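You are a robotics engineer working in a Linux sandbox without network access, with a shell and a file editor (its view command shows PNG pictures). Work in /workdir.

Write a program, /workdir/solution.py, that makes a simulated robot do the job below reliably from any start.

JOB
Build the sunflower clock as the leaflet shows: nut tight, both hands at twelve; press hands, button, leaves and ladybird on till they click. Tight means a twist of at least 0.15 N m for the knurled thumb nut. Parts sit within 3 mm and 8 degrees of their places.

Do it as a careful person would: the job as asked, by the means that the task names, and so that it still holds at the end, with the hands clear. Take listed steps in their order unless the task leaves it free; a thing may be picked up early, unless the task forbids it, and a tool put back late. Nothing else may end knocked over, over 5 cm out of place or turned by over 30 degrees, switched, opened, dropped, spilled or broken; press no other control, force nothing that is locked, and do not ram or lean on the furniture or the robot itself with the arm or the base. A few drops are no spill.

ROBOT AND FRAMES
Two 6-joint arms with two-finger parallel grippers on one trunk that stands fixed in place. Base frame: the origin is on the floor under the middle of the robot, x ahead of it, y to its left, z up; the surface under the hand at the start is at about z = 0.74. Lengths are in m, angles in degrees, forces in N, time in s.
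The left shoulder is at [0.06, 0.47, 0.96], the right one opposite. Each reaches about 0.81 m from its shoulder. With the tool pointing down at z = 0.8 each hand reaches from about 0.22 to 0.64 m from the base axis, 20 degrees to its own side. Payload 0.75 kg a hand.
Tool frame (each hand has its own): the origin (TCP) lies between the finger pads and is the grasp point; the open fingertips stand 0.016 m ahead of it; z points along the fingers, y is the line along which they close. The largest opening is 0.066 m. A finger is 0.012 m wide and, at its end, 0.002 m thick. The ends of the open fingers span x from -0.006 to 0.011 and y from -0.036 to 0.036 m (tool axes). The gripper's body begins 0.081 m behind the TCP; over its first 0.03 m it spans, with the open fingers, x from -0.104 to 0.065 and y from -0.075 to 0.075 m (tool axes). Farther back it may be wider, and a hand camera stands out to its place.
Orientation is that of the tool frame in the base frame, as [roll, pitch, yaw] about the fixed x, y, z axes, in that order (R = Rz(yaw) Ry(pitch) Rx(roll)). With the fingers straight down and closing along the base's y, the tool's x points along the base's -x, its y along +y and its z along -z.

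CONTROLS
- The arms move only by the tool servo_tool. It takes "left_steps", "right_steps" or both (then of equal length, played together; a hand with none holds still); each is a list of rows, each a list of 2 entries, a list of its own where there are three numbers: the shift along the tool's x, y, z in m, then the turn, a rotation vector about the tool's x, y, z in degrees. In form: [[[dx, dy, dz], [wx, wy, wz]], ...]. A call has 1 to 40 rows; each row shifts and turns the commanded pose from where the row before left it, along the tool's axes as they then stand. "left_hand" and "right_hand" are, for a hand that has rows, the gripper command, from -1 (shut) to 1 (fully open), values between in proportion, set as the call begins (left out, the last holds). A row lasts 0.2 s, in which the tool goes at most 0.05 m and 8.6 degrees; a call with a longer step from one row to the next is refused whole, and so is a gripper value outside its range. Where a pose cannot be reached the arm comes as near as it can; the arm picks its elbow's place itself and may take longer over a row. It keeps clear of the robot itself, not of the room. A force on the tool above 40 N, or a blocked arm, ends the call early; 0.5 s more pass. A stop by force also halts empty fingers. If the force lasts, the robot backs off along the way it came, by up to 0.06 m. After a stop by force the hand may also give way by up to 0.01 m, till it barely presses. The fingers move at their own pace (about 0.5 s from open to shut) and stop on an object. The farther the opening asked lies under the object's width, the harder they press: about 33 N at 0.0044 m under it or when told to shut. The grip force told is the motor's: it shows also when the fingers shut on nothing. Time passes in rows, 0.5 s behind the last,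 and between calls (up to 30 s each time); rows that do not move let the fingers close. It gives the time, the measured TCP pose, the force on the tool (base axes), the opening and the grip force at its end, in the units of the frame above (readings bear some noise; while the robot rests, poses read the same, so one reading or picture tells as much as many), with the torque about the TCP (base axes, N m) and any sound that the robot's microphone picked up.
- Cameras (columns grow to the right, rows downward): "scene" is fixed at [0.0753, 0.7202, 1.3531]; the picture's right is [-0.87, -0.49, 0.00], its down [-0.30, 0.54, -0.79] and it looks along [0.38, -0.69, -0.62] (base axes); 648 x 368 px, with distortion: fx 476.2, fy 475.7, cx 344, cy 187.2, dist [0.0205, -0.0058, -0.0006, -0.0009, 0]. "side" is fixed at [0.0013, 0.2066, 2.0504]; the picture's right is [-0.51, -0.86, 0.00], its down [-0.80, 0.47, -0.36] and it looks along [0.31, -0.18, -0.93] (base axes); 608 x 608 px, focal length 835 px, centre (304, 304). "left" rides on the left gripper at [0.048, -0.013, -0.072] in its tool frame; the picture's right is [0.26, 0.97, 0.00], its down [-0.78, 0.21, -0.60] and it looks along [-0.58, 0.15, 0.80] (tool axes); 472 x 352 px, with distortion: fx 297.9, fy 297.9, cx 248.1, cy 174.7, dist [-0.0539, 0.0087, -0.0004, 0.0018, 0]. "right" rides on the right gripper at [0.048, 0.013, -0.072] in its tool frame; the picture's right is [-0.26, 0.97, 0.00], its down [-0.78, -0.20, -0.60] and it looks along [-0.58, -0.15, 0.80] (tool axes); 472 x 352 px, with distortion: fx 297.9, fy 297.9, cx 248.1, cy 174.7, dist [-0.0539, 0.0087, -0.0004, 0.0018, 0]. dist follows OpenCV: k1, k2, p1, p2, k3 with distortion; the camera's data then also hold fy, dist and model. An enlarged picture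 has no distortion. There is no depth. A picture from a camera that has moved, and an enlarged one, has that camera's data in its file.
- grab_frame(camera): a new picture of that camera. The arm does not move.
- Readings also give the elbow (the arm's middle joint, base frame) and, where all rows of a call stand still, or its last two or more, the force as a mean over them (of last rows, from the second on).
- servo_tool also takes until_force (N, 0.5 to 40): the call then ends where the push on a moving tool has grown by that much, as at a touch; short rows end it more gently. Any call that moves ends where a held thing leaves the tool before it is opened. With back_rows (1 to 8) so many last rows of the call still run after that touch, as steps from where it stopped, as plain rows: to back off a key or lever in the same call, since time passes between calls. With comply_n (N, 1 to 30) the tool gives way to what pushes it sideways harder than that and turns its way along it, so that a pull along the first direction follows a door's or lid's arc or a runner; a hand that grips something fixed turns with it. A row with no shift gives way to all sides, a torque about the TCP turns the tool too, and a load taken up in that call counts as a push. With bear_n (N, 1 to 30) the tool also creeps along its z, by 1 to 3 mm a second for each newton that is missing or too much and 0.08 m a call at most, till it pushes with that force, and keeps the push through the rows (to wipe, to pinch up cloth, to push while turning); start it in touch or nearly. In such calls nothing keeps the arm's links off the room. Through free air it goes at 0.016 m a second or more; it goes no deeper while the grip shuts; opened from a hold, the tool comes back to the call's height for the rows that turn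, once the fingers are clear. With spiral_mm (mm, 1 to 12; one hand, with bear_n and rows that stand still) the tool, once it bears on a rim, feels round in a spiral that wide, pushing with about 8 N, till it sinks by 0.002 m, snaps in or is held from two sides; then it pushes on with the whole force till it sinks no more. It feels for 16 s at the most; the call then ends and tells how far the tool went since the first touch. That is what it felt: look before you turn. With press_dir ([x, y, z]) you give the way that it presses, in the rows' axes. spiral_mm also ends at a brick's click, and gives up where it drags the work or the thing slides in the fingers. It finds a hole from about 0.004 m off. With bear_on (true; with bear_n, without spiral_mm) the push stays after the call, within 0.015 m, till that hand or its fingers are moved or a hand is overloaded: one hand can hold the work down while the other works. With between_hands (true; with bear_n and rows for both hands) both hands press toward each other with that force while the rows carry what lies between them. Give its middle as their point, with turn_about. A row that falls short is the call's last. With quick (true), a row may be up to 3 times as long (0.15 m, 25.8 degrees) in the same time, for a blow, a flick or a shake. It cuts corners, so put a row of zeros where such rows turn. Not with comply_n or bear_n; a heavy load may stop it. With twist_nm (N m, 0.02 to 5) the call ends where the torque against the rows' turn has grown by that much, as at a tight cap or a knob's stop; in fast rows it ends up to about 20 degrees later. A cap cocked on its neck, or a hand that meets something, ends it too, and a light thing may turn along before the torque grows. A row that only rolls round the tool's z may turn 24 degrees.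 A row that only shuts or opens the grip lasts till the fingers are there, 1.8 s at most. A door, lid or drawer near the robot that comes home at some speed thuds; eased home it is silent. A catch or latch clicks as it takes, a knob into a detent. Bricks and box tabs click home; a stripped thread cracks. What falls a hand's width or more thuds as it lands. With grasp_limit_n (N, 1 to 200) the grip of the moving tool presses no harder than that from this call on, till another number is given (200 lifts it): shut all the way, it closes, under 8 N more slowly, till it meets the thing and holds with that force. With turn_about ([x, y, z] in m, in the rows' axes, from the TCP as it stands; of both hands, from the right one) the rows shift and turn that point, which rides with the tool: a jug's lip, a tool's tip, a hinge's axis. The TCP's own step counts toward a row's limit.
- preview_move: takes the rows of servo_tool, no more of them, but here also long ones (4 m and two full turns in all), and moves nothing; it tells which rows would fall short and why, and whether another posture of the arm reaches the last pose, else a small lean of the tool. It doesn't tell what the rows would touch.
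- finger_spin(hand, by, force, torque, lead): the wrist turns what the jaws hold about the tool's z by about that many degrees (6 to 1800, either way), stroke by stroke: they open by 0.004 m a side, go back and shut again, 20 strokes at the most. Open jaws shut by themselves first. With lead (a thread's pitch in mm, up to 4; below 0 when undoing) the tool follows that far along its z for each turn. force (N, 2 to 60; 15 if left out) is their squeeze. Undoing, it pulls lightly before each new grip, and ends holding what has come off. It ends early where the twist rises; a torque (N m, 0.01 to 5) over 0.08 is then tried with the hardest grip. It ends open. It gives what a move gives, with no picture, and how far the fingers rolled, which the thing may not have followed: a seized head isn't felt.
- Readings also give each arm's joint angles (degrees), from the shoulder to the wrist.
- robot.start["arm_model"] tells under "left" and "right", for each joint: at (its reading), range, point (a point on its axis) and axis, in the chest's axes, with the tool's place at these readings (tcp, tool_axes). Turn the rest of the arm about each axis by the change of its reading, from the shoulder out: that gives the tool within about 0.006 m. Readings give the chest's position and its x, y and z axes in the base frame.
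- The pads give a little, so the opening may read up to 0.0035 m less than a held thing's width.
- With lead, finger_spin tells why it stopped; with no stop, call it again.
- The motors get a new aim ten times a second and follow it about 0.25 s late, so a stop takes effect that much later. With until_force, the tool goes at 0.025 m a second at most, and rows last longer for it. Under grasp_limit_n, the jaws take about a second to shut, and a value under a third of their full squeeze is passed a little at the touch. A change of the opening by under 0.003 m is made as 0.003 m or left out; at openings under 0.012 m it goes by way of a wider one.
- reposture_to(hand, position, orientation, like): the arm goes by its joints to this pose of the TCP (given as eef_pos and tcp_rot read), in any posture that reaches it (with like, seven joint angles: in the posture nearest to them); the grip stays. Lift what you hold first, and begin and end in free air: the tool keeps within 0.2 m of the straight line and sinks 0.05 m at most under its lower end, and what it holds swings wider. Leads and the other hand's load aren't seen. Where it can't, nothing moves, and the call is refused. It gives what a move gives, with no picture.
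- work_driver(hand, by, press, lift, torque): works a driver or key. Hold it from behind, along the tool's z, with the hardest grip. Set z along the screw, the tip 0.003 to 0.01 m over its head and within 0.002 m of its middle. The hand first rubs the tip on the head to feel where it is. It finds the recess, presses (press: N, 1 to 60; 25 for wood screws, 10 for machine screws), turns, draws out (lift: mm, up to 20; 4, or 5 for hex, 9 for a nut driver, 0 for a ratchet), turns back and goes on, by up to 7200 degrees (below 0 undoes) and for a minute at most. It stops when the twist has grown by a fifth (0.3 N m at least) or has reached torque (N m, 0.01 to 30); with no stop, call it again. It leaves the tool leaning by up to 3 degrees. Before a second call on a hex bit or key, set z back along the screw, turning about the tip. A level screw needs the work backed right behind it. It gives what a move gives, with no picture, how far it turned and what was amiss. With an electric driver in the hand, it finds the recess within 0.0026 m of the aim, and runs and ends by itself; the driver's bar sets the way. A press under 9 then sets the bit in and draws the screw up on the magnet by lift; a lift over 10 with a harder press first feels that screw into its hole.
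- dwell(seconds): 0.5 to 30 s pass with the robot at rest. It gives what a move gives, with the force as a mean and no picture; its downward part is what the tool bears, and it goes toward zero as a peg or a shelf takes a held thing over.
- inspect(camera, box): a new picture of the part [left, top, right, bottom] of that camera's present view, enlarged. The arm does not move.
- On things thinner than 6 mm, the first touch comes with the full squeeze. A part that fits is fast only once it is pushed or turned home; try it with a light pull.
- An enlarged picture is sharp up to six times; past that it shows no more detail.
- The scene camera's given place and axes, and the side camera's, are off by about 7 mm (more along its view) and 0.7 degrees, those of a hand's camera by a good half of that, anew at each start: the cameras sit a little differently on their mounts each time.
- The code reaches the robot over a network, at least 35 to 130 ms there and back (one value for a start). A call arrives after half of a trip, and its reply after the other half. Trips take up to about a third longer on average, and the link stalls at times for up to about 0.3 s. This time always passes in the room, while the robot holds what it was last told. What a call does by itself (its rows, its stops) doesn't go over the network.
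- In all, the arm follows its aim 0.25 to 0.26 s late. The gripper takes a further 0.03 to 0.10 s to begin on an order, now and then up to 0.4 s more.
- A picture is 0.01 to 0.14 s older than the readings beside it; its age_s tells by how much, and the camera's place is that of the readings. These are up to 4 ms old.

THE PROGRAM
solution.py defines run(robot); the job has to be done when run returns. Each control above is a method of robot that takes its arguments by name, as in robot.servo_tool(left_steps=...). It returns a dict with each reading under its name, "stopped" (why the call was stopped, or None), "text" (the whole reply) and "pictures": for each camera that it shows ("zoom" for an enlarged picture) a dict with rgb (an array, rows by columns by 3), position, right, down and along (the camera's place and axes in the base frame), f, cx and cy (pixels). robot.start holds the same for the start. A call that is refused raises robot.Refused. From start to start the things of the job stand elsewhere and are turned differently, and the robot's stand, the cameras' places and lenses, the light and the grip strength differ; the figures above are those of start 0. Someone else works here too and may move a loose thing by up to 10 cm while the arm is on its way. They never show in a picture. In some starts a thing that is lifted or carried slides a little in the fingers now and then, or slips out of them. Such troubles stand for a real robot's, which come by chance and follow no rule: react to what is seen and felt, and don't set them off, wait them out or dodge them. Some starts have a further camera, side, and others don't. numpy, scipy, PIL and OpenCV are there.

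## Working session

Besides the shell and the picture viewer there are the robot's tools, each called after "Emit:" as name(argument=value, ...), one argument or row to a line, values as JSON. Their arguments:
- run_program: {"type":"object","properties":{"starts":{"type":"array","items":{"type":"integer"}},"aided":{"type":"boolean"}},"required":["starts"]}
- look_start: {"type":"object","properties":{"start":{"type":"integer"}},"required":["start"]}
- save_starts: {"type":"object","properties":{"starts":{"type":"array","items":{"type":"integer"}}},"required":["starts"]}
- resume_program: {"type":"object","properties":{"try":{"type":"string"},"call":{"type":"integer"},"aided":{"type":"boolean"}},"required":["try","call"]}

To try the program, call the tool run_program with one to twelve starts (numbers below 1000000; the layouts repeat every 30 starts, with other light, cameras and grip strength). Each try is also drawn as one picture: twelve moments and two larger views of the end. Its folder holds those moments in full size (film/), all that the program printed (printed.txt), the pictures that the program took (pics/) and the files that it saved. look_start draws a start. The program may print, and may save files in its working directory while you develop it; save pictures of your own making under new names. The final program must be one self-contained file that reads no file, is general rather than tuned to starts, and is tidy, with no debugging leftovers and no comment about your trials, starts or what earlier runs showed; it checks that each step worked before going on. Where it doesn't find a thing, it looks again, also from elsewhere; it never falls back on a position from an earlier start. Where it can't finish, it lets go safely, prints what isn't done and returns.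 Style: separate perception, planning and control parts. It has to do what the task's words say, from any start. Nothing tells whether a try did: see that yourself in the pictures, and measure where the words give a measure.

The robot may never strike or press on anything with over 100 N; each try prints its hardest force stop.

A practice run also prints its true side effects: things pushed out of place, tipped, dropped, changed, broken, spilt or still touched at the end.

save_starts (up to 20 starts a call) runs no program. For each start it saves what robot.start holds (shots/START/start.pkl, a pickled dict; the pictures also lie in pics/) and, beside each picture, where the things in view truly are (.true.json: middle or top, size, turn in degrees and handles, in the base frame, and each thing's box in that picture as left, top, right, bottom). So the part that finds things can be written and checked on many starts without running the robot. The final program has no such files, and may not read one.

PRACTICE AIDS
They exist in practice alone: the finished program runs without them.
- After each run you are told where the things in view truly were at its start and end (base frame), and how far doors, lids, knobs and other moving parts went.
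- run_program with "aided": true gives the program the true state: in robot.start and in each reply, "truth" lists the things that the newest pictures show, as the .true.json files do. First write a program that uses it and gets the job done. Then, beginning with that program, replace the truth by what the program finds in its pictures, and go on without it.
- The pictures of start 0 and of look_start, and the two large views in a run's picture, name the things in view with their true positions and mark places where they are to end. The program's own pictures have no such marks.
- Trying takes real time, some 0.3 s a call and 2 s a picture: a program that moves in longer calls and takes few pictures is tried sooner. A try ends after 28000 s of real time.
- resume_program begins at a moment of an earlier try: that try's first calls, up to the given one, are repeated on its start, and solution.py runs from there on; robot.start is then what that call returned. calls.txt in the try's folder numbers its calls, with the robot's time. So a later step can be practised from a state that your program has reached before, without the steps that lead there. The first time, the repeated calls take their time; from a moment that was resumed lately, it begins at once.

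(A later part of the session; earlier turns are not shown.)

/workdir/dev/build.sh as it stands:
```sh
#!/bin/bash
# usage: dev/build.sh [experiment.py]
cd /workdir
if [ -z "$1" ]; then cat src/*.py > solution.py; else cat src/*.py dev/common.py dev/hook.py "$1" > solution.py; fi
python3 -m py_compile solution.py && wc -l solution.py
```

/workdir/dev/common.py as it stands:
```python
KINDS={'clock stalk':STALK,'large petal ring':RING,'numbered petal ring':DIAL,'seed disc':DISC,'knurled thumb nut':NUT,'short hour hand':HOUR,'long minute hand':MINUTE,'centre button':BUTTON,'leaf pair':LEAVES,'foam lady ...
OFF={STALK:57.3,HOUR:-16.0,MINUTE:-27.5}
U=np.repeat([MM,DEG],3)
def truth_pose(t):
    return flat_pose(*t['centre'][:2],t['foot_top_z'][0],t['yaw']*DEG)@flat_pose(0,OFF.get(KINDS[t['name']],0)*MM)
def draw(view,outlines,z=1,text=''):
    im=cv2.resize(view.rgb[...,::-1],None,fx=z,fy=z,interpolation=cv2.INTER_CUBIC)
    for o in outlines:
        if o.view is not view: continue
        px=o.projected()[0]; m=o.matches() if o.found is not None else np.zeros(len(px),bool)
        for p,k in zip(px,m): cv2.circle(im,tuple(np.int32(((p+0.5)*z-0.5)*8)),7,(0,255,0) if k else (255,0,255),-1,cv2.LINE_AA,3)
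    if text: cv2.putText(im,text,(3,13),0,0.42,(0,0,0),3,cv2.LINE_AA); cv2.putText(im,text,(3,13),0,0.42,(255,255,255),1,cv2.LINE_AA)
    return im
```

Emit:
run_program(
  starts=[3001,3002,3003,3004,3005,3007,3009,3010,3011,3012],
  aided=true,
)

```text
start 3001: the program ran to its end; ended at 392 s after 374 calls; force stops 0; side effects: none; picture: runs/047_start3001/film.png
truly, at the start (base frame, m): clock stalk middle [0.364, 0.036, 0.787], turned -89.0 degrees; large petal ring middle [0.531, 0.193, 0.745], turned 11.0 degrees; numbered petal ring middle [0.523, -0.136, 0.745], turned -86.0 degrees; seed disc middle [0.317, 0.285, 0.746], turned 89.0 degrees; knurled thumb nut middle [0.305, -0.044, 0.745], turned -68.0 degrees; short hour hand middle [0.413, -0.206, 0.745], turned -12.0 degrees; long minute hand middle [0.264, -0.144, 0.745], turned 138.0 degrees; centre button middle [0.246, 0.167, 0.747], turned 95.0 degrees; leaf pair middle [0.339, 0.171, 0.746], turned -87.0 degrees; foam ladybird middle [0.468, 0.317, 0.749], turned -104.0 degrees; spire middle [0.282, 0.435, 0.758], turned -90.0 degrees; lotus petal middle [0.458, -0.599, 0.788], turned -90.0 degrees; onion dome middle [0.332, 0.505, 0.77], turned -90.0 degrees; leaflet middle [0.741, 0.003, 0.873], turned -89.0 degrees
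truly, at the end (base frame, m): clock stalk middle [0.367, 0.033, 0.787], turned -88.0 degrees; large petal ring middle [0.531, 0.193, 0.745], turned 11.0 degrees; numbered petal ring middle [0.523, -0.136, 0.745], turned -86.0 degrees; seed disc middle [0.317, 0.285, 0.746], turned 89.0 degrees; knurled thumb nut middle [0.305, -0.044, 0.745], turned -68.0 degrees; short hour hand middle [0.413, -0.206, 0.745], turned -12.0 degrees; long minute hand middle [0.264, -0.144, 0.745], turned 138.0 degrees; centre button middle [0.246, 0.167, 0.747], turned 95.0 degrees; leaf pair middle [0.339, 0.171, 0.746], turned -87.0 degrees; foam ladybird middle [0.468, 0.317, 0.749], turned -104.0 degrees; lotus petal middle [0.458, -0.599, 0.788], turned -90.0 degrees; lotus petal middle [0.458, -0.675, 0.788], turned -90.0 degrees; leaflet middle [0.741, 0.003, 0.873], turned -89.0 degrees; lotus petal middle [0.458, -0.751, 0.788], turned -90.0 degrees; lotus petal middle [0.578, -0.633, 0.788], turned -90.0 degrees; petal rack middle [0.497, -0.675, 0.753], turned -90.0 degrees
calls 374 real 408 cpu 47

start 3002: the program ran to its end; ended at 401 s after 351 calls; force stops 0; side effects: none; picture: runs/047_start3002/film.png
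truly, at the start (base frame, m): clock stalk middle [0.455, 0.1, 0.787], turned -90.0 degrees; large petal ring middle [0.588, 0.32, 0.745], turned 87.0 degrees; numbered petal ring middle [0.614, -0.142, 0.745], turned 91.0 degrees; seed disc middle [0.492, -0.006, 0.746], turned 44.0 degrees; knurled thumb nut middle [0.606, 0.039, 0.745], turned -169.0 degrees; short hour hand middle [0.48, -0.111, 0.745], turned 25.0 degrees; long minute hand middle [0.354, -0.143, 0.745], turned 99.0 degrees; centre button middle [0.384, 0.214, 0.747], turned -25.0 degrees; leaf pair middle [0.41, 0.32, 0.746], turned -94.0 degrees; foam ladybird middle [0.332, 0.227, 0.749], turned -158.0 degrees; spire middle [0.382, 0.485, 0.758], turned -90.0 degrees; onion dome middle [0.432, 0.555, 0.77], turned -90.0 degrees; pavilion roof middle [0.582, 0.545, 0.763], turned -86.0 degrees
truly, at the end (base frame, m): clock stalk middle [0.454, 0.101, 0.787], turned -90.0 degrees; large petal ring middle [0.588, 0.32, 0.745], turned 87.0 degrees; numbered petal ring middle [0.614, -0.142, 0.745], turned 91.0 degrees; seed disc middle [0.492, -0.006, 0.746], turned 44.0 degrees; knurled thumb nut middle [0.606, 0.039, 0.745], turned -169.0 degrees; short hour hand middle [0.48, -0.111, 0.745], turned 25.0 degrees; long minute hand middle [0.354, -0.143, 0.745], turned 99.0 degrees; centre button middle [0.384, 0.214, 0.747], turned -25.0 degrees; leaf pair middle [0.41, 0.32, 0.746], turned -94.0 degrees; foam ladybird middle [0.332, 0.227, 0.749], turned -158.0 degrees; leaflet middle [0.84, 0.115, 0.873], turned -95.0 degrees; lotus petal middle [0.558, -0.549, 0.788], turned -90.0 degrees; lotus petal middle [0.558, -0.625, 0.788], turned -90.0 degrees; lotus petal middle [0.558,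 -0.701, 0.788], turned -90.0 degrees; spire middle [0.382, 0.485, 0.758], turned -90.0 degrees; petal rack middle [0.597, -0.625, 0.753], turned -90.0 degrees
calls 351 real 393 cpu 41

start 3003: the program ran to its end; ended at 406 s after 388 calls; force stops 0; side effects: none; picture: runs/047_start3003/film.png
truly, at the start (base frame, m): clock stalk middle [0.373, 0.063, 0.787], turned -95.0 degrees; large petal ring middle [0.411, 0.26, 0.745], turned 81.0 degrees; numbered petal ring middle [0.491, -0.115, 0.745], turned 167.0 degrees; seed disc middle [0.554, 0.093, 0.746], turned 77.0 degrees; knurled thumb nut middle [0.347, -0.049, 0.745], turned -138.0 degrees; short hour hand middle [0.303, -0.127, 0.745], turned -10.0 degrees; long minute hand middle [0.291, -0.206, 0.745], turned 133.0 degrees; centre button middle [0.285, -0.028, 0.747], turned 41.0 degrees; leaf pair middle [0.238, 0.227, 0.746], turned -108.0 degrees; foam ladybird middle [0.302, 0.392, 0.749], turned 83.0 degrees; spire middle [0.282, 0.435, 0.758], turned -90.0 degrees; leaflet middle [0.754, 0.036, 0.873], turned -93.0 degrees; onion dome middle [0.332, 0.505, 0.77], turned -90.0 degrees
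truly, at the end (base frame, m): clock stalk middle [0.376, 0.063, 0.787], turned -94.0 degrees; large petal ring middle [0.411, 0.26, 0.745], turned 81.0 degrees; numbered petal ring middle [0.491, -0.115, 0.745], turned 167.0 degrees; seed disc middle [0.554, 0.093, 0.746], turned 77.0 degrees; knurled thumb nut middle [0.347, -0.049, 0.745], turned -138.0 degrees; short hour hand middle [0.303, -0.127, 0.745], turned -10.0 degrees; long minute hand middle [0.291, -0.206, 0.745], turned 133.0 degrees; centre button middle [0.285, -0.028, 0.747], turned 41.0 degrees; leaf pair middle [0.238, 0.227, 0.746], turned -108.0 degrees; foam ladybird middle [0.302, 0.392, 0.749], turned 83.0 degrees; lotus petal middle [0.458, -0.599, 0.788], turned -90.0 degrees; lotus petal middle [0.458, -0.675, 0.788], turned -90.0 degrees; leaflet middle [0.754, 0.036, 0.873], turned -93.0 degrees; lotus petal middle [0.458, -0.751, 0.788], turned -90.0 degrees; spire middle [0.282, 0.435, 0.758], turned -90.0 degrees; lotus petal middle [0.578, -0.633, 0.788], turned -90.0 degrees
calls 388 real 407 cpu 46

start 3004: the program ran to its end; ended at 355 s after 365 calls; force stops 0; side effects: none; picture: runs/047_start3004/film.png
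truly, at the start (base frame, m): clock stalk middle [0.476, -0.086, 0.787], turned -115.0 degrees; large petal ring middle [0.524, 0.114, 0.745], turned 83.0 degrees; numbered petal ring middle [0.524, -0.319, 0.745], turned -108.0 degrees; seed disc middle [0.291, -0.005, 0.746], turned -40.0 degrees; knurled thumb nut middle [0.266, -0.188, 0.745], turned -170.0 degrees; short hour hand middle [0.341, -0.23, 0.745], turned 46.0 degrees; long minute hand middle [0.34, -0.326, 0.745], turned -93.0 degrees; centre button middle [0.256, 0.089, 0.747], turned 25.0 degrees; leaf pair middle [0.262, 0.241, 0.746], turned -81.0 degrees; foam ladybird middle [0.389, 0.192, 0.749], turned -133.0 degrees; spire middle [0.282, 0.335, 0.758], turned -90.0 degrees; lotus petal middle [0.458, -0.699, 0.788], turned -90.0 degrees; onion dome middle [0.332, 0.405, 0.77], turned -90.0 degrees; pavilion roof middle [0.482, 0.395, 0.763], turned -86.0 degrees; lotus petal middle [0.578, -0.733, 0.788], turned -90.0 degrees; leaflet middle [0.738, -0.078, 0.873], turned -91.0 degrees
truly, at the end (base frame, m): clock stalk middle [0.477, -0.085, 0.787], turned -116.0 degrees; large petal ring middle [0.524, 0.114, 0.745], turned 83.0 degrees; numbered petal ring middle [0.524, -0.319, 0.745], turned -108.0 degrees; seed disc middle [0.291, -0.005, 0.746], turned -40.0 degrees; knurled thumb nut middle [0.266, -0.188, 0.745], turned -170.0 degrees; short hour hand middle [0.341, -0.23, 0.745], turned 46.0 degrees; long minute hand middle [0.34, -0.326, 0.745], turned -93.0 degrees; centre button middle [0.256, 0.089, 0.747], turned 25.0 degrees; leaf pair middle [0.262, 0.241, 0.746], turned -81.0 degrees; foam ladybird middle [0.389, 0.192, 0.749], turned -133.0 degrees; leaflet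 middle [0.738, -0.078, 0.873], turned -91.0 degrees; onion dome middle [0.332, 0.405, 0.77], turned -90.0 degrees; spire middle [0.282, 0.335, 0.758], turned -90.0 degrees; pavilion roof middle [0.482, 0.395, 0.763], turned -86.0 degrees
calls 365 real 349 cpu 41

start 3005: the program ran to its end; ended at 407 s after 406 calls; force stops 0; side effects: none; picture: runs/047_start3005/film.png
truly, at the start (base frame, m): clock stalk middle [0.349, 0.015, 0.787], turned -89.0 degrees; large petal ring middle [0.476, 0.231, 0.745], turned -103.0 degrees; numbered petal ring middle [0.511, -0.22, 0.745], turned 65.0 degrees; seed disc middle [0.518, -0.037, 0.746], turned -109.0 degrees; knurled thumb nut middle [0.251, -0.077, 0.745], turned 17.0 degrees; short hour hand middle [0.273, -0.151, 0.745], turned -28.0 degrees; long minute hand middle [0.334, -0.251, 0.745], turned -166.0 degrees; centre button middle [0.341, -0.107, 0.747], turned 56.0 degrees; leaf pair middle [0.278, 0.272, 0.746], turned 56.0 degrees; foam ladybird middle [0.325, 0.128, 0.749], turned 11.0 degrees; spire middle [0.282, 0.385, 0.758], turned -90.0 degrees; onion dome middle [0.332, 0.455, 0.77], turned -90.0 degrees
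truly, at the end (base frame, m): clock stalk middle [0.352, 0.013, 0.787], turned -90.0 degrees; large petal ring middle [0.476, 0.231, 0.745], turned -103.0 degrees; numbered petal ring middle [0.511, -0.22, 0.745], turned 65.0 degrees; seed disc middle [0.518, -0.037, 0.746], turned -109.0 degrees; knurled thumb nut middle [0.251, -0.077, 0.745], turned 17.0 degrees; short hour hand middle [0.273, -0.151, 0.745], turned -28.0 degrees; long minute hand middle [0.334, -0.251, 0.745], turned -166.0 degrees; centre button middle [0.341, -0.107, 0.747], turned 56.0 degrees; leaf pair middle [0.278, 0.272, 0.746], turned 56.0 degrees; foam ladybird middle [0.325, 0.128, 0.749], turned 11.0 degrees; lotus petal middle [0.458, -0.649, 0.788], turned -90.0 degrees; lotus petal middle [0.458, -0.725, 0.788], turned -90.0 degrees; spire middle [0.282, 0.385, 0.758], turned -90.0 degrees; leaflet middle [0.752, 0.054, 0.873], turned -96.0 degrees; lotus petal middle [0.578, -0.683, 0.788], turned -90.0 degrees; petal rack middle [0.497, -0.725, 0.753], turned -90.0 degrees
calls 406 real 408 cpu 46

start 3007: the program ran to its end; ended at 334 s after 353 calls; force stops 0; side effects: none; picture: runs/047_start3007/film.png
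truly, at the start (base frame, m): clock stalk middle [0.348, 0.106, 0.787], turned -170.0 degrees; large petal ring middle [0.561, 0.266, 0.745], turned -20.0 degrees; numbered petal ring middle [0.602, -0.113, 0.745], turned -90.0 degrees; seed disc middle [0.618, 0.087, 0.746], turned -34.0 degrees; knurled thumb nut middle [0.477, -0.05, 0.745], turned -68.0 degrees; short hour hand middle [0.344, -0.04, 0.745], turned -55.0 degrees; long minute hand middle [0.458, -0.204, 0.745], turned 39.0 degrees; centre button middle [0.405, -0.108, 0.747], turned -128.0 degrees; leaf pair middle [0.348, 0.343, 0.746], turned -4.0 degrees; foam ladybird middle [0.464, 0.059, 0.749], turned -110.0 degrees; spire middle [0.332, 0.435, 0.758], turned -90.0 degrees; onion dome middle [0.382, 0.505, 0.77], turned -90.0 degrees
truly, at the end (base frame, m): clock stalk middle [0.351, 0.104, 0.787], turned -170.0 degrees; large petal ring middle [0.561, 0.266, 0.745], turned -20.0 degrees; numbered petal ring middle [0.602, -0.113, 0.745], turned -90.0 degrees; seed disc middle [0.618, 0.087, 0.746], turned -34.0 degrees; knurled thumb nut middle [0.477, -0.05, 0.745], turned -68.0 degrees; short hour hand middle [0.344, -0.04, 0.745], turned -55.0 degrees; long minute hand middle [0.458, -0.204, 0.745], turned 39.0 degrees; centre button middle [0.405, -0.108, 0.747], turned -128.0 degrees; leaf pair middle [0.348, 0.343, 0.746], turned -4.0 degrees; foam ladybird middle [0.464, 0.059, 0.749], turned -110.0 degrees; lotus petal middle [0.508, -0.599, 0.788], turned -90.0 degrees; spire middle [0.332, 0.435, 0.758], turned -90.0 degrees; lotus petal middle [0.508, -0.675, 0.788], turned -90.0 degrees; lotus petal middle [0.508, -0.751, 0.788], turned -90.0 degrees; onion dome middle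 [0.382, 0.505, 0.77], turned -90.0 degrees; petal rack middle [0.547, -0.675, 0.753], turned -90.0 degrees
calls 353 real 338 cpu 38

start 3009: the program ran to its end; ended at 392 s after 381 calls; force stops 0; side effects: none; picture: runs/047_start3009/film.png
truly, at the start (base frame, m): clock stalk middle [0.359, 0.074, 0.787], turned -101.0 degrees; large petal ring middle [0.457, 0.265, 0.745], turned 57.0 degrees; numbered petal ring middle [0.409, -0.279, 0.745], turned -165.0 degrees; seed disc middle [0.436, -0.122, 0.746], turned -81.0 degrees; knurled thumb nut middle [0.427, -0.055, 0.745], turned -77.0 degrees; short hour hand middle [0.257, -0.043, 0.745], turned 167.0 degrees; long minute hand middle [0.254, -0.148, 0.745], turned -171.0 degrees; centre button middle [0.313, -0.042, 0.747], turned -95.0 degrees; leaf pair middle [0.262, 0.272, 0.746], turned 88.0 degrees; foam ladybird middle [0.527, 0.02, 0.749], turned -23.0 degrees; spire middle [0.282, 0.435, 0.758], turned -90.0 degrees
truly, at the end (base frame, m): clock stalk middle [0.36, 0.074, 0.787], turned -101.0 degrees; large petal ring middle [0.457, 0.265, 0.745], turned 57.0 degrees; numbered petal ring middle [0.409, -0.279, 0.745], turned -165.0 degrees; seed disc middle [0.436, -0.122, 0.746], turned -81.0 degrees; knurled thumb nut middle [0.427, -0.055, 0.745], turned -77.0 degrees; short hour hand middle [0.257, -0.043, 0.745], turned 167.0 degrees; long minute hand middle [0.289, -0.238, 0.745], turned -135.0 degrees; centre button middle [0.313, -0.042, 0.747], turned -95.0 degrees; leaf pair middle [0.262, 0.272, 0.746], turned 88.0 degrees; foam ladybird middle [0.527, 0.02, 0.749], turned -23.0 degrees; lotus petal middle [0.458, -0.599, 0.788], turned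 -90.0 degrees; lotus petal middle [0.458, -0.675, 0.788], turned -90.0 degrees; spire middle [0.282, 0.435, 0.758], turned -90.0 degrees; lotus petal middle [0.578, -0.633, 0.788], turned -90.0 degrees; petal rack middle [0.497, -0.675, 0.753], turned -90.0 degrees; leaflet middle [0.754, 0.094, 0.873], turned -84.0 degrees
calls 381 real 382 cpu 39

start 3010: the program ran to its end; ended at 410 s after 428 calls; force stops 0; side effects: none; picture: runs/047_start3010/film.png
truly, at the start (base frame, m): clock stalk middle [0.439, 0.056, 0.787], turned -88.0 degrees; large petal ring middle [0.472, 0.261, 0.745], turned -175.0 degrees; numbered petal ring middle [0.53, -0.223, 0.745], turned 172.0 degrees; seed disc middle [0.264, 0.074, 0.746], turned 39.0 degrees; knurled thumb nut middle [0.449, -0.063, 0.745], turned -90.0 degrees; short hour hand middle [0.237, -0.11, 0.745], turned 114.0 degrees; long minute hand middle [0.39, -0.125, 0.745], turned 6.0 degrees; centre button middle [0.341, -0.07, 0.747], turned 38.0 degrees; leaf pair middle [0.309, 0.241, 0.746], turned 112.0 degrees; foam ladybird middle [0.58, 0.123, 0.749], turned 144.0 degrees; spire middle [0.282, 0.435, 0.758], turned -90.0 degrees; leaflet middle [0.742, -0.04, 0.873], turned -89.0 degrees; onion dome middle [0.332, 0.505, 0.77], turned -90.0 degrees
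truly, at the end (base frame, m): clock stalk middle [0.439, 0.054, 0.787], turned -88.0 degrees; large petal ring middle [0.472, 0.261, 0.745], turned -175.0 degrees; numbered petal ring middle [0.53, -0.223, 0.745], turned 172.0 degrees; seed disc middle [0.264, 0.074, 0.746], turned 39.0 degrees; knurled thumb nut middle [0.449, -0.063, 0.745], turned -90.0 degrees; short hour hand middle [0.237, -0.11, 0.745], turned 114.0 degrees; long minute hand middle [0.39, -0.125, 0.745], turned 6.0 degrees; centre button middle [0.341, -0.07, 0.747], turned 38.0 degrees; leaf pair middle [0.309, 0.241, 0.746], turned 112.0 degrees; foam ladybird middle [0.58, 0.123, 0.749], turned 144.0 degrees; leaflet middle [0.742, -0.04, 0.873], turned -89.0 degrees; lotus petal middle [0.458, -0.599, 0.788], turned -90.0 degrees; lotus petal middle [0.458, -0.675, 0.788], turned -90.0 degrees; lotus petal middle [0.458, -0.751, 0.788], turned -90.0 degrees; lotus petal middle [0.578, -0.633, 0.788], turned -90.0 degrees; petal rack middle [0.497, -0.675, 0.753], turned -90.0 degrees
calls 428 real 430 cpu 46

start 3011: the program ran to its end; ended at 391 s after 400 calls; force stops 0; side effects: none; picture: runs/047_start3011/film.png
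truly, at the start (base frame, m): clock stalk middle [0.355, 0.05, 0.787], turned -90.0 degrees; large petal ring middle [0.525, 0.277, 0.745], turned -53.0 degrees; numbered petal ring middle [0.539, -0.103, 0.745], turned 74.0 degrees; seed disc middle [0.27, 0.334, 0.746], turned -100.0 degrees; knurled thumb nut middle [0.412, -0.061, 0.745], turned -111.0 degrees; short hour hand middle [0.392, -0.181, 0.745], turned 170.0 degrees; long minute hand middle [0.266, -0.178, 0.745], turned 47.0 degrees; centre button middle [0.32, -0.069, 0.747], turned -176.0 degrees; leaf pair middle [0.323, 0.197, 0.746], turned 13.0 degrees; foam ladybird middle [0.258, 0.123, 0.749], turned -85.0 degrees; spire middle [0.282, 0.435, 0.758], turned -90.0 degrees
truly, at the end (base frame, m): clock stalk middle [0.357, 0.051, 0.787], turned -89.0 degrees; large petal ring middle [0.525, 0.277, 0.745], turned -53.0 degrees; numbered petal ring middle [0.539, -0.103, 0.745], turned 74.0 degrees; seed disc middle [0.27, 0.334, 0.746], turned -100.0 degrees; knurled thumb nut middle [0.412, -0.061, 0.745], turned -111.0 degrees; short hour hand middle [0.392, -0.181, 0.745], turned 170.0 degrees; long minute hand middle [0.266, -0.178, 0.745], turned 47.0 degrees; centre button middle [0.32, -0.069, 0.747], turned -176.0 degrees; leaf pair middle [0.323, 0.197, 0.746], turned 13.0 degrees; foam ladybird middle [0.258, 0.123, 0.749], turned -85.0 degrees; lotus petal middle [0.458, -0.599, 0.788], turned -90.0 degrees; lotus petal middle [0.458, -0.675, 0.788], turned -90.0 degrees; petal rack middle [0.497, -0.675, 0.753], turned -90.0 degrees; lotus petal middle [0.578, -0.633, 0.788], turned -90.0 degrees; spire middle [0.282, 0.435, 0.758], turned -90.0 degrees; leaflet middle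 [0.772, 0.105, 0.873], turned -87.0 degrees
calls 400 real 388 cpu 45

start 3012: the program ran to its end; ended at 312 s after 298 calls; force stops 0; side effects: none; picture: runs/047_start3012/film.png
truly, at the start (base frame, m): clock stalk middle [0.379, 0.222, 0.787], turned -72.0 degrees; large petal ring middle [0.544, 0.407, 0.745], turned 80.0 degrees; numbered petal ring middle [0.529, 0.025, 0.745], turned -149.0 degrees; seed disc middle [0.547, 0.22, 0.746], turned 180.0 degrees; knurled thumb nut middle [0.297, 0.038, 0.745], turned -46.0 degrees; short hour hand middle [0.311, -0.1, 0.745], turned -61.0 degrees; long minute hand middle [0.252, -0.105, 0.745], turned 179.0 degrees; centre button middle [0.231, 0.179, 0.747], turned -16.0 degrees; leaf pair middle [0.265, 0.39, 0.746], turned -112.0 degrees; foam ladybird middle [0.357, 0.395, 0.749], turned 53.0 degrees; spire middle [0.282, 0.535, 0.758], turned -90.0 degrees; onion dome middle [0.332, 0.605, 0.77], turned -90.0 degrees; pavilion roof middle [0.482, 0.595, 0.763], turned -86.0 degrees; leaflet middle [0.773, 0.177, 0.873], turned -92.0 degrees; flower urn middle [0.287, 0.685, 0.776], turned -90.0 degrees
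truly, at the end (base frame, m): clock stalk middle [0.38, 0.221, 0.787], turned -72.0 degrees; large petal ring middle [0.544, 0.407, 0.745], turned 80.0 degrees; numbered petal ring middle [0.529, 0.025, 0.745], turned -149.0 degrees; seed disc middle [0.547, 0.22, 0.746], turned 180.0 degrees; knurled thumb nut middle [0.297, 0.038, 0.745], turned -46.0 degrees; short hour hand middle [0.311, -0.1, 0.745], turned -61.0 degrees; long minute hand middle [0.252, -0.105, 0.745], turned 179.0 degrees; centre button middle [0.231, 0.179, 0.747], turned -16.0 degrees; leaf pair middle [0.265, 0.39, 0.746], turned -112.0 degrees; foam ladybird middle [0.357, 0.395, 0.749], turned 53.0 degrees; lotus petal middle [0.458, -0.499, 0.788], turned -90.0 degrees; lotus petal middle [0.458, -0.575, 0.788], turned -90.0 degrees; lotus petal middle [0.458, -0.651, 0.788], turned -90.0 degrees; spire middle [0.282, 0.535, 0.758], turned -90.0 degrees; petal rack middle [0.497, -0.575, 0.753], turned -90.0 degrees; lotus petal middle [0.578, -0.533, 0.788], turned -90.0 degrees
calls 298 real 329 cpu 35
```

```bash
cd /workdir; cat runs/047_*/log.txt | grep RESULT | awk '{print $3,$5}' | sort | uniq -c; echo; cat runs/047_*/log.txt | grep PLACE | awk '{print $NF}' | sort | uniq -c; for d in runs/047_*; do echo "== $d"; grep -E 'PLACE|RESULT|examined|no lookout' $d/log.txt | grep -B3 -E 'RESULT.*False|believed: True' | cut -c1-130; done
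```

```text
      2 button False
     14 button True
      1 hour_hand False
     10 hour_hand True
      8 ladybird True
      1 large_petal_ring False
      3 large_petal_ring True
      2 leaf_pair False
     10 leaf_pair True
      1 minute_hand False
      6 minute_hand True
      2 numbered_petal_ring False
      1 numbered_petal_ring True
      1 seed_disc False
      9 seed_disc True
     18 thumb_nut True

     62 False
== runs/047_start3001
[286]    examined thumb nut start [-5.  8. -7.] end [-2. -1.  0.] 0.71
[286] RESULT thumb_nut 0 True
[290]    examined button start [  64. -198.    3.] end [  72. -207.    3.] 0.21
[290] RESULT button 0 False
--
[332] RESULT minute_hand 0 True
[342]    examined leaf pair start [-9.  6. -2.] end [ 3.  3. -0.] 0.83
[342] PLACE right cost 0.8 alarm as believed: False
[346] RESULT seed_disc 0 False
--
[350] RESULT leaf_pair 0 True
[360]    examined thumb nut start [148. -86.  -7.] end [157. -85.  -0.] 0.13
[360] PLACE right cost 1.0 alarm as believed: False
[364] RESULT numbered_petal_ring 0 False
== runs/047_start3002
== runs/047_start3003
[368]    examined thumb nut start [-0.  9.  3.] end [ 0. -3.  0.] 0.69
[370]    examined button start [59. -8.  3.] end [ 58. -24.   3.] 0.54
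[370] PLACE right cost 1.3 alarm as believed: False
[374] RESULT numbered_petal_ring 0 False
== runs/047_start3004
[293] PLACE left cost 1.7 alarm as believed: False
[299]    examined seed disc start [ -5. -24.  -1.] end [ 1. -1. -1.] 0.78
[299] RESULT seed_disc 0 True
[301] RESULT leaf_pair 0 False
== runs/047_start3005
[368] PLACE right cost 0.4 alarm as believed: False
[374]    examined large petal ring start [ 16.  11. 103.] end [  7.  13. 105.] 0.16
[376]    examined large petal ring start [ 16.  11. 133.] end [  9.  12. 135.] 0.15
[376] RESULT large_petal_ring 0 False
== runs/047_start3007
== runs/047_start3009
[339] PLACE right cost 2.2 alarm as believed: False
[345]    examined hour hand start [-3.  8.  3.] end [-3.  2. -0.] 0.88
[345] RESULT hour_hand 0 True
[347] RESULT minute_hand 0 False
== runs/047_start3010
[314] RESULT seed_disc 0 True
[318]    examined hour hand start [ 6. -1. 26.] end [-2.  1. 27.] 0.47
[320]    examined hour hand start [  -8.   28. -154.] end [  -7.   33. -161.] 0.17
[320] RESULT hour_hand 0 False
--
[334]    examined leaf pair start [-19.   1. -12.] end [ -9.  -6. -10.] 0.16
[334] PLACE right cost 0.3 alarm as believed: False
[340]    examined leaf pair start [-21.   2. -12.] end [-11.  -3.  -8.] 0.18
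[340] RESULT leaf_pair 0 False
== runs/047_start3011
[272]    examined leaf pair start [-10. -29.  -3.] end [-4. -6.  1.] 0.85
[274]    examined ladybird start [  3. -36.   0.] end [-1. -3. -3.] 0.80
[274] PLACE right cost 1.4 alarm as believed: False
[278] RESULT button 2 False
== runs/047_start3012
```

```bash
cd /workdir; cp -r src old/src_m; cat dev/x0.py; dev/build.sh dev/x0.py
```

```text
def experiment(robot):
    Job.SETBACKS = 6
    job = Job(robot); job.run()
    Dev.current = None
    if Dev.truth: true_state(job)
2709 solution.py
```

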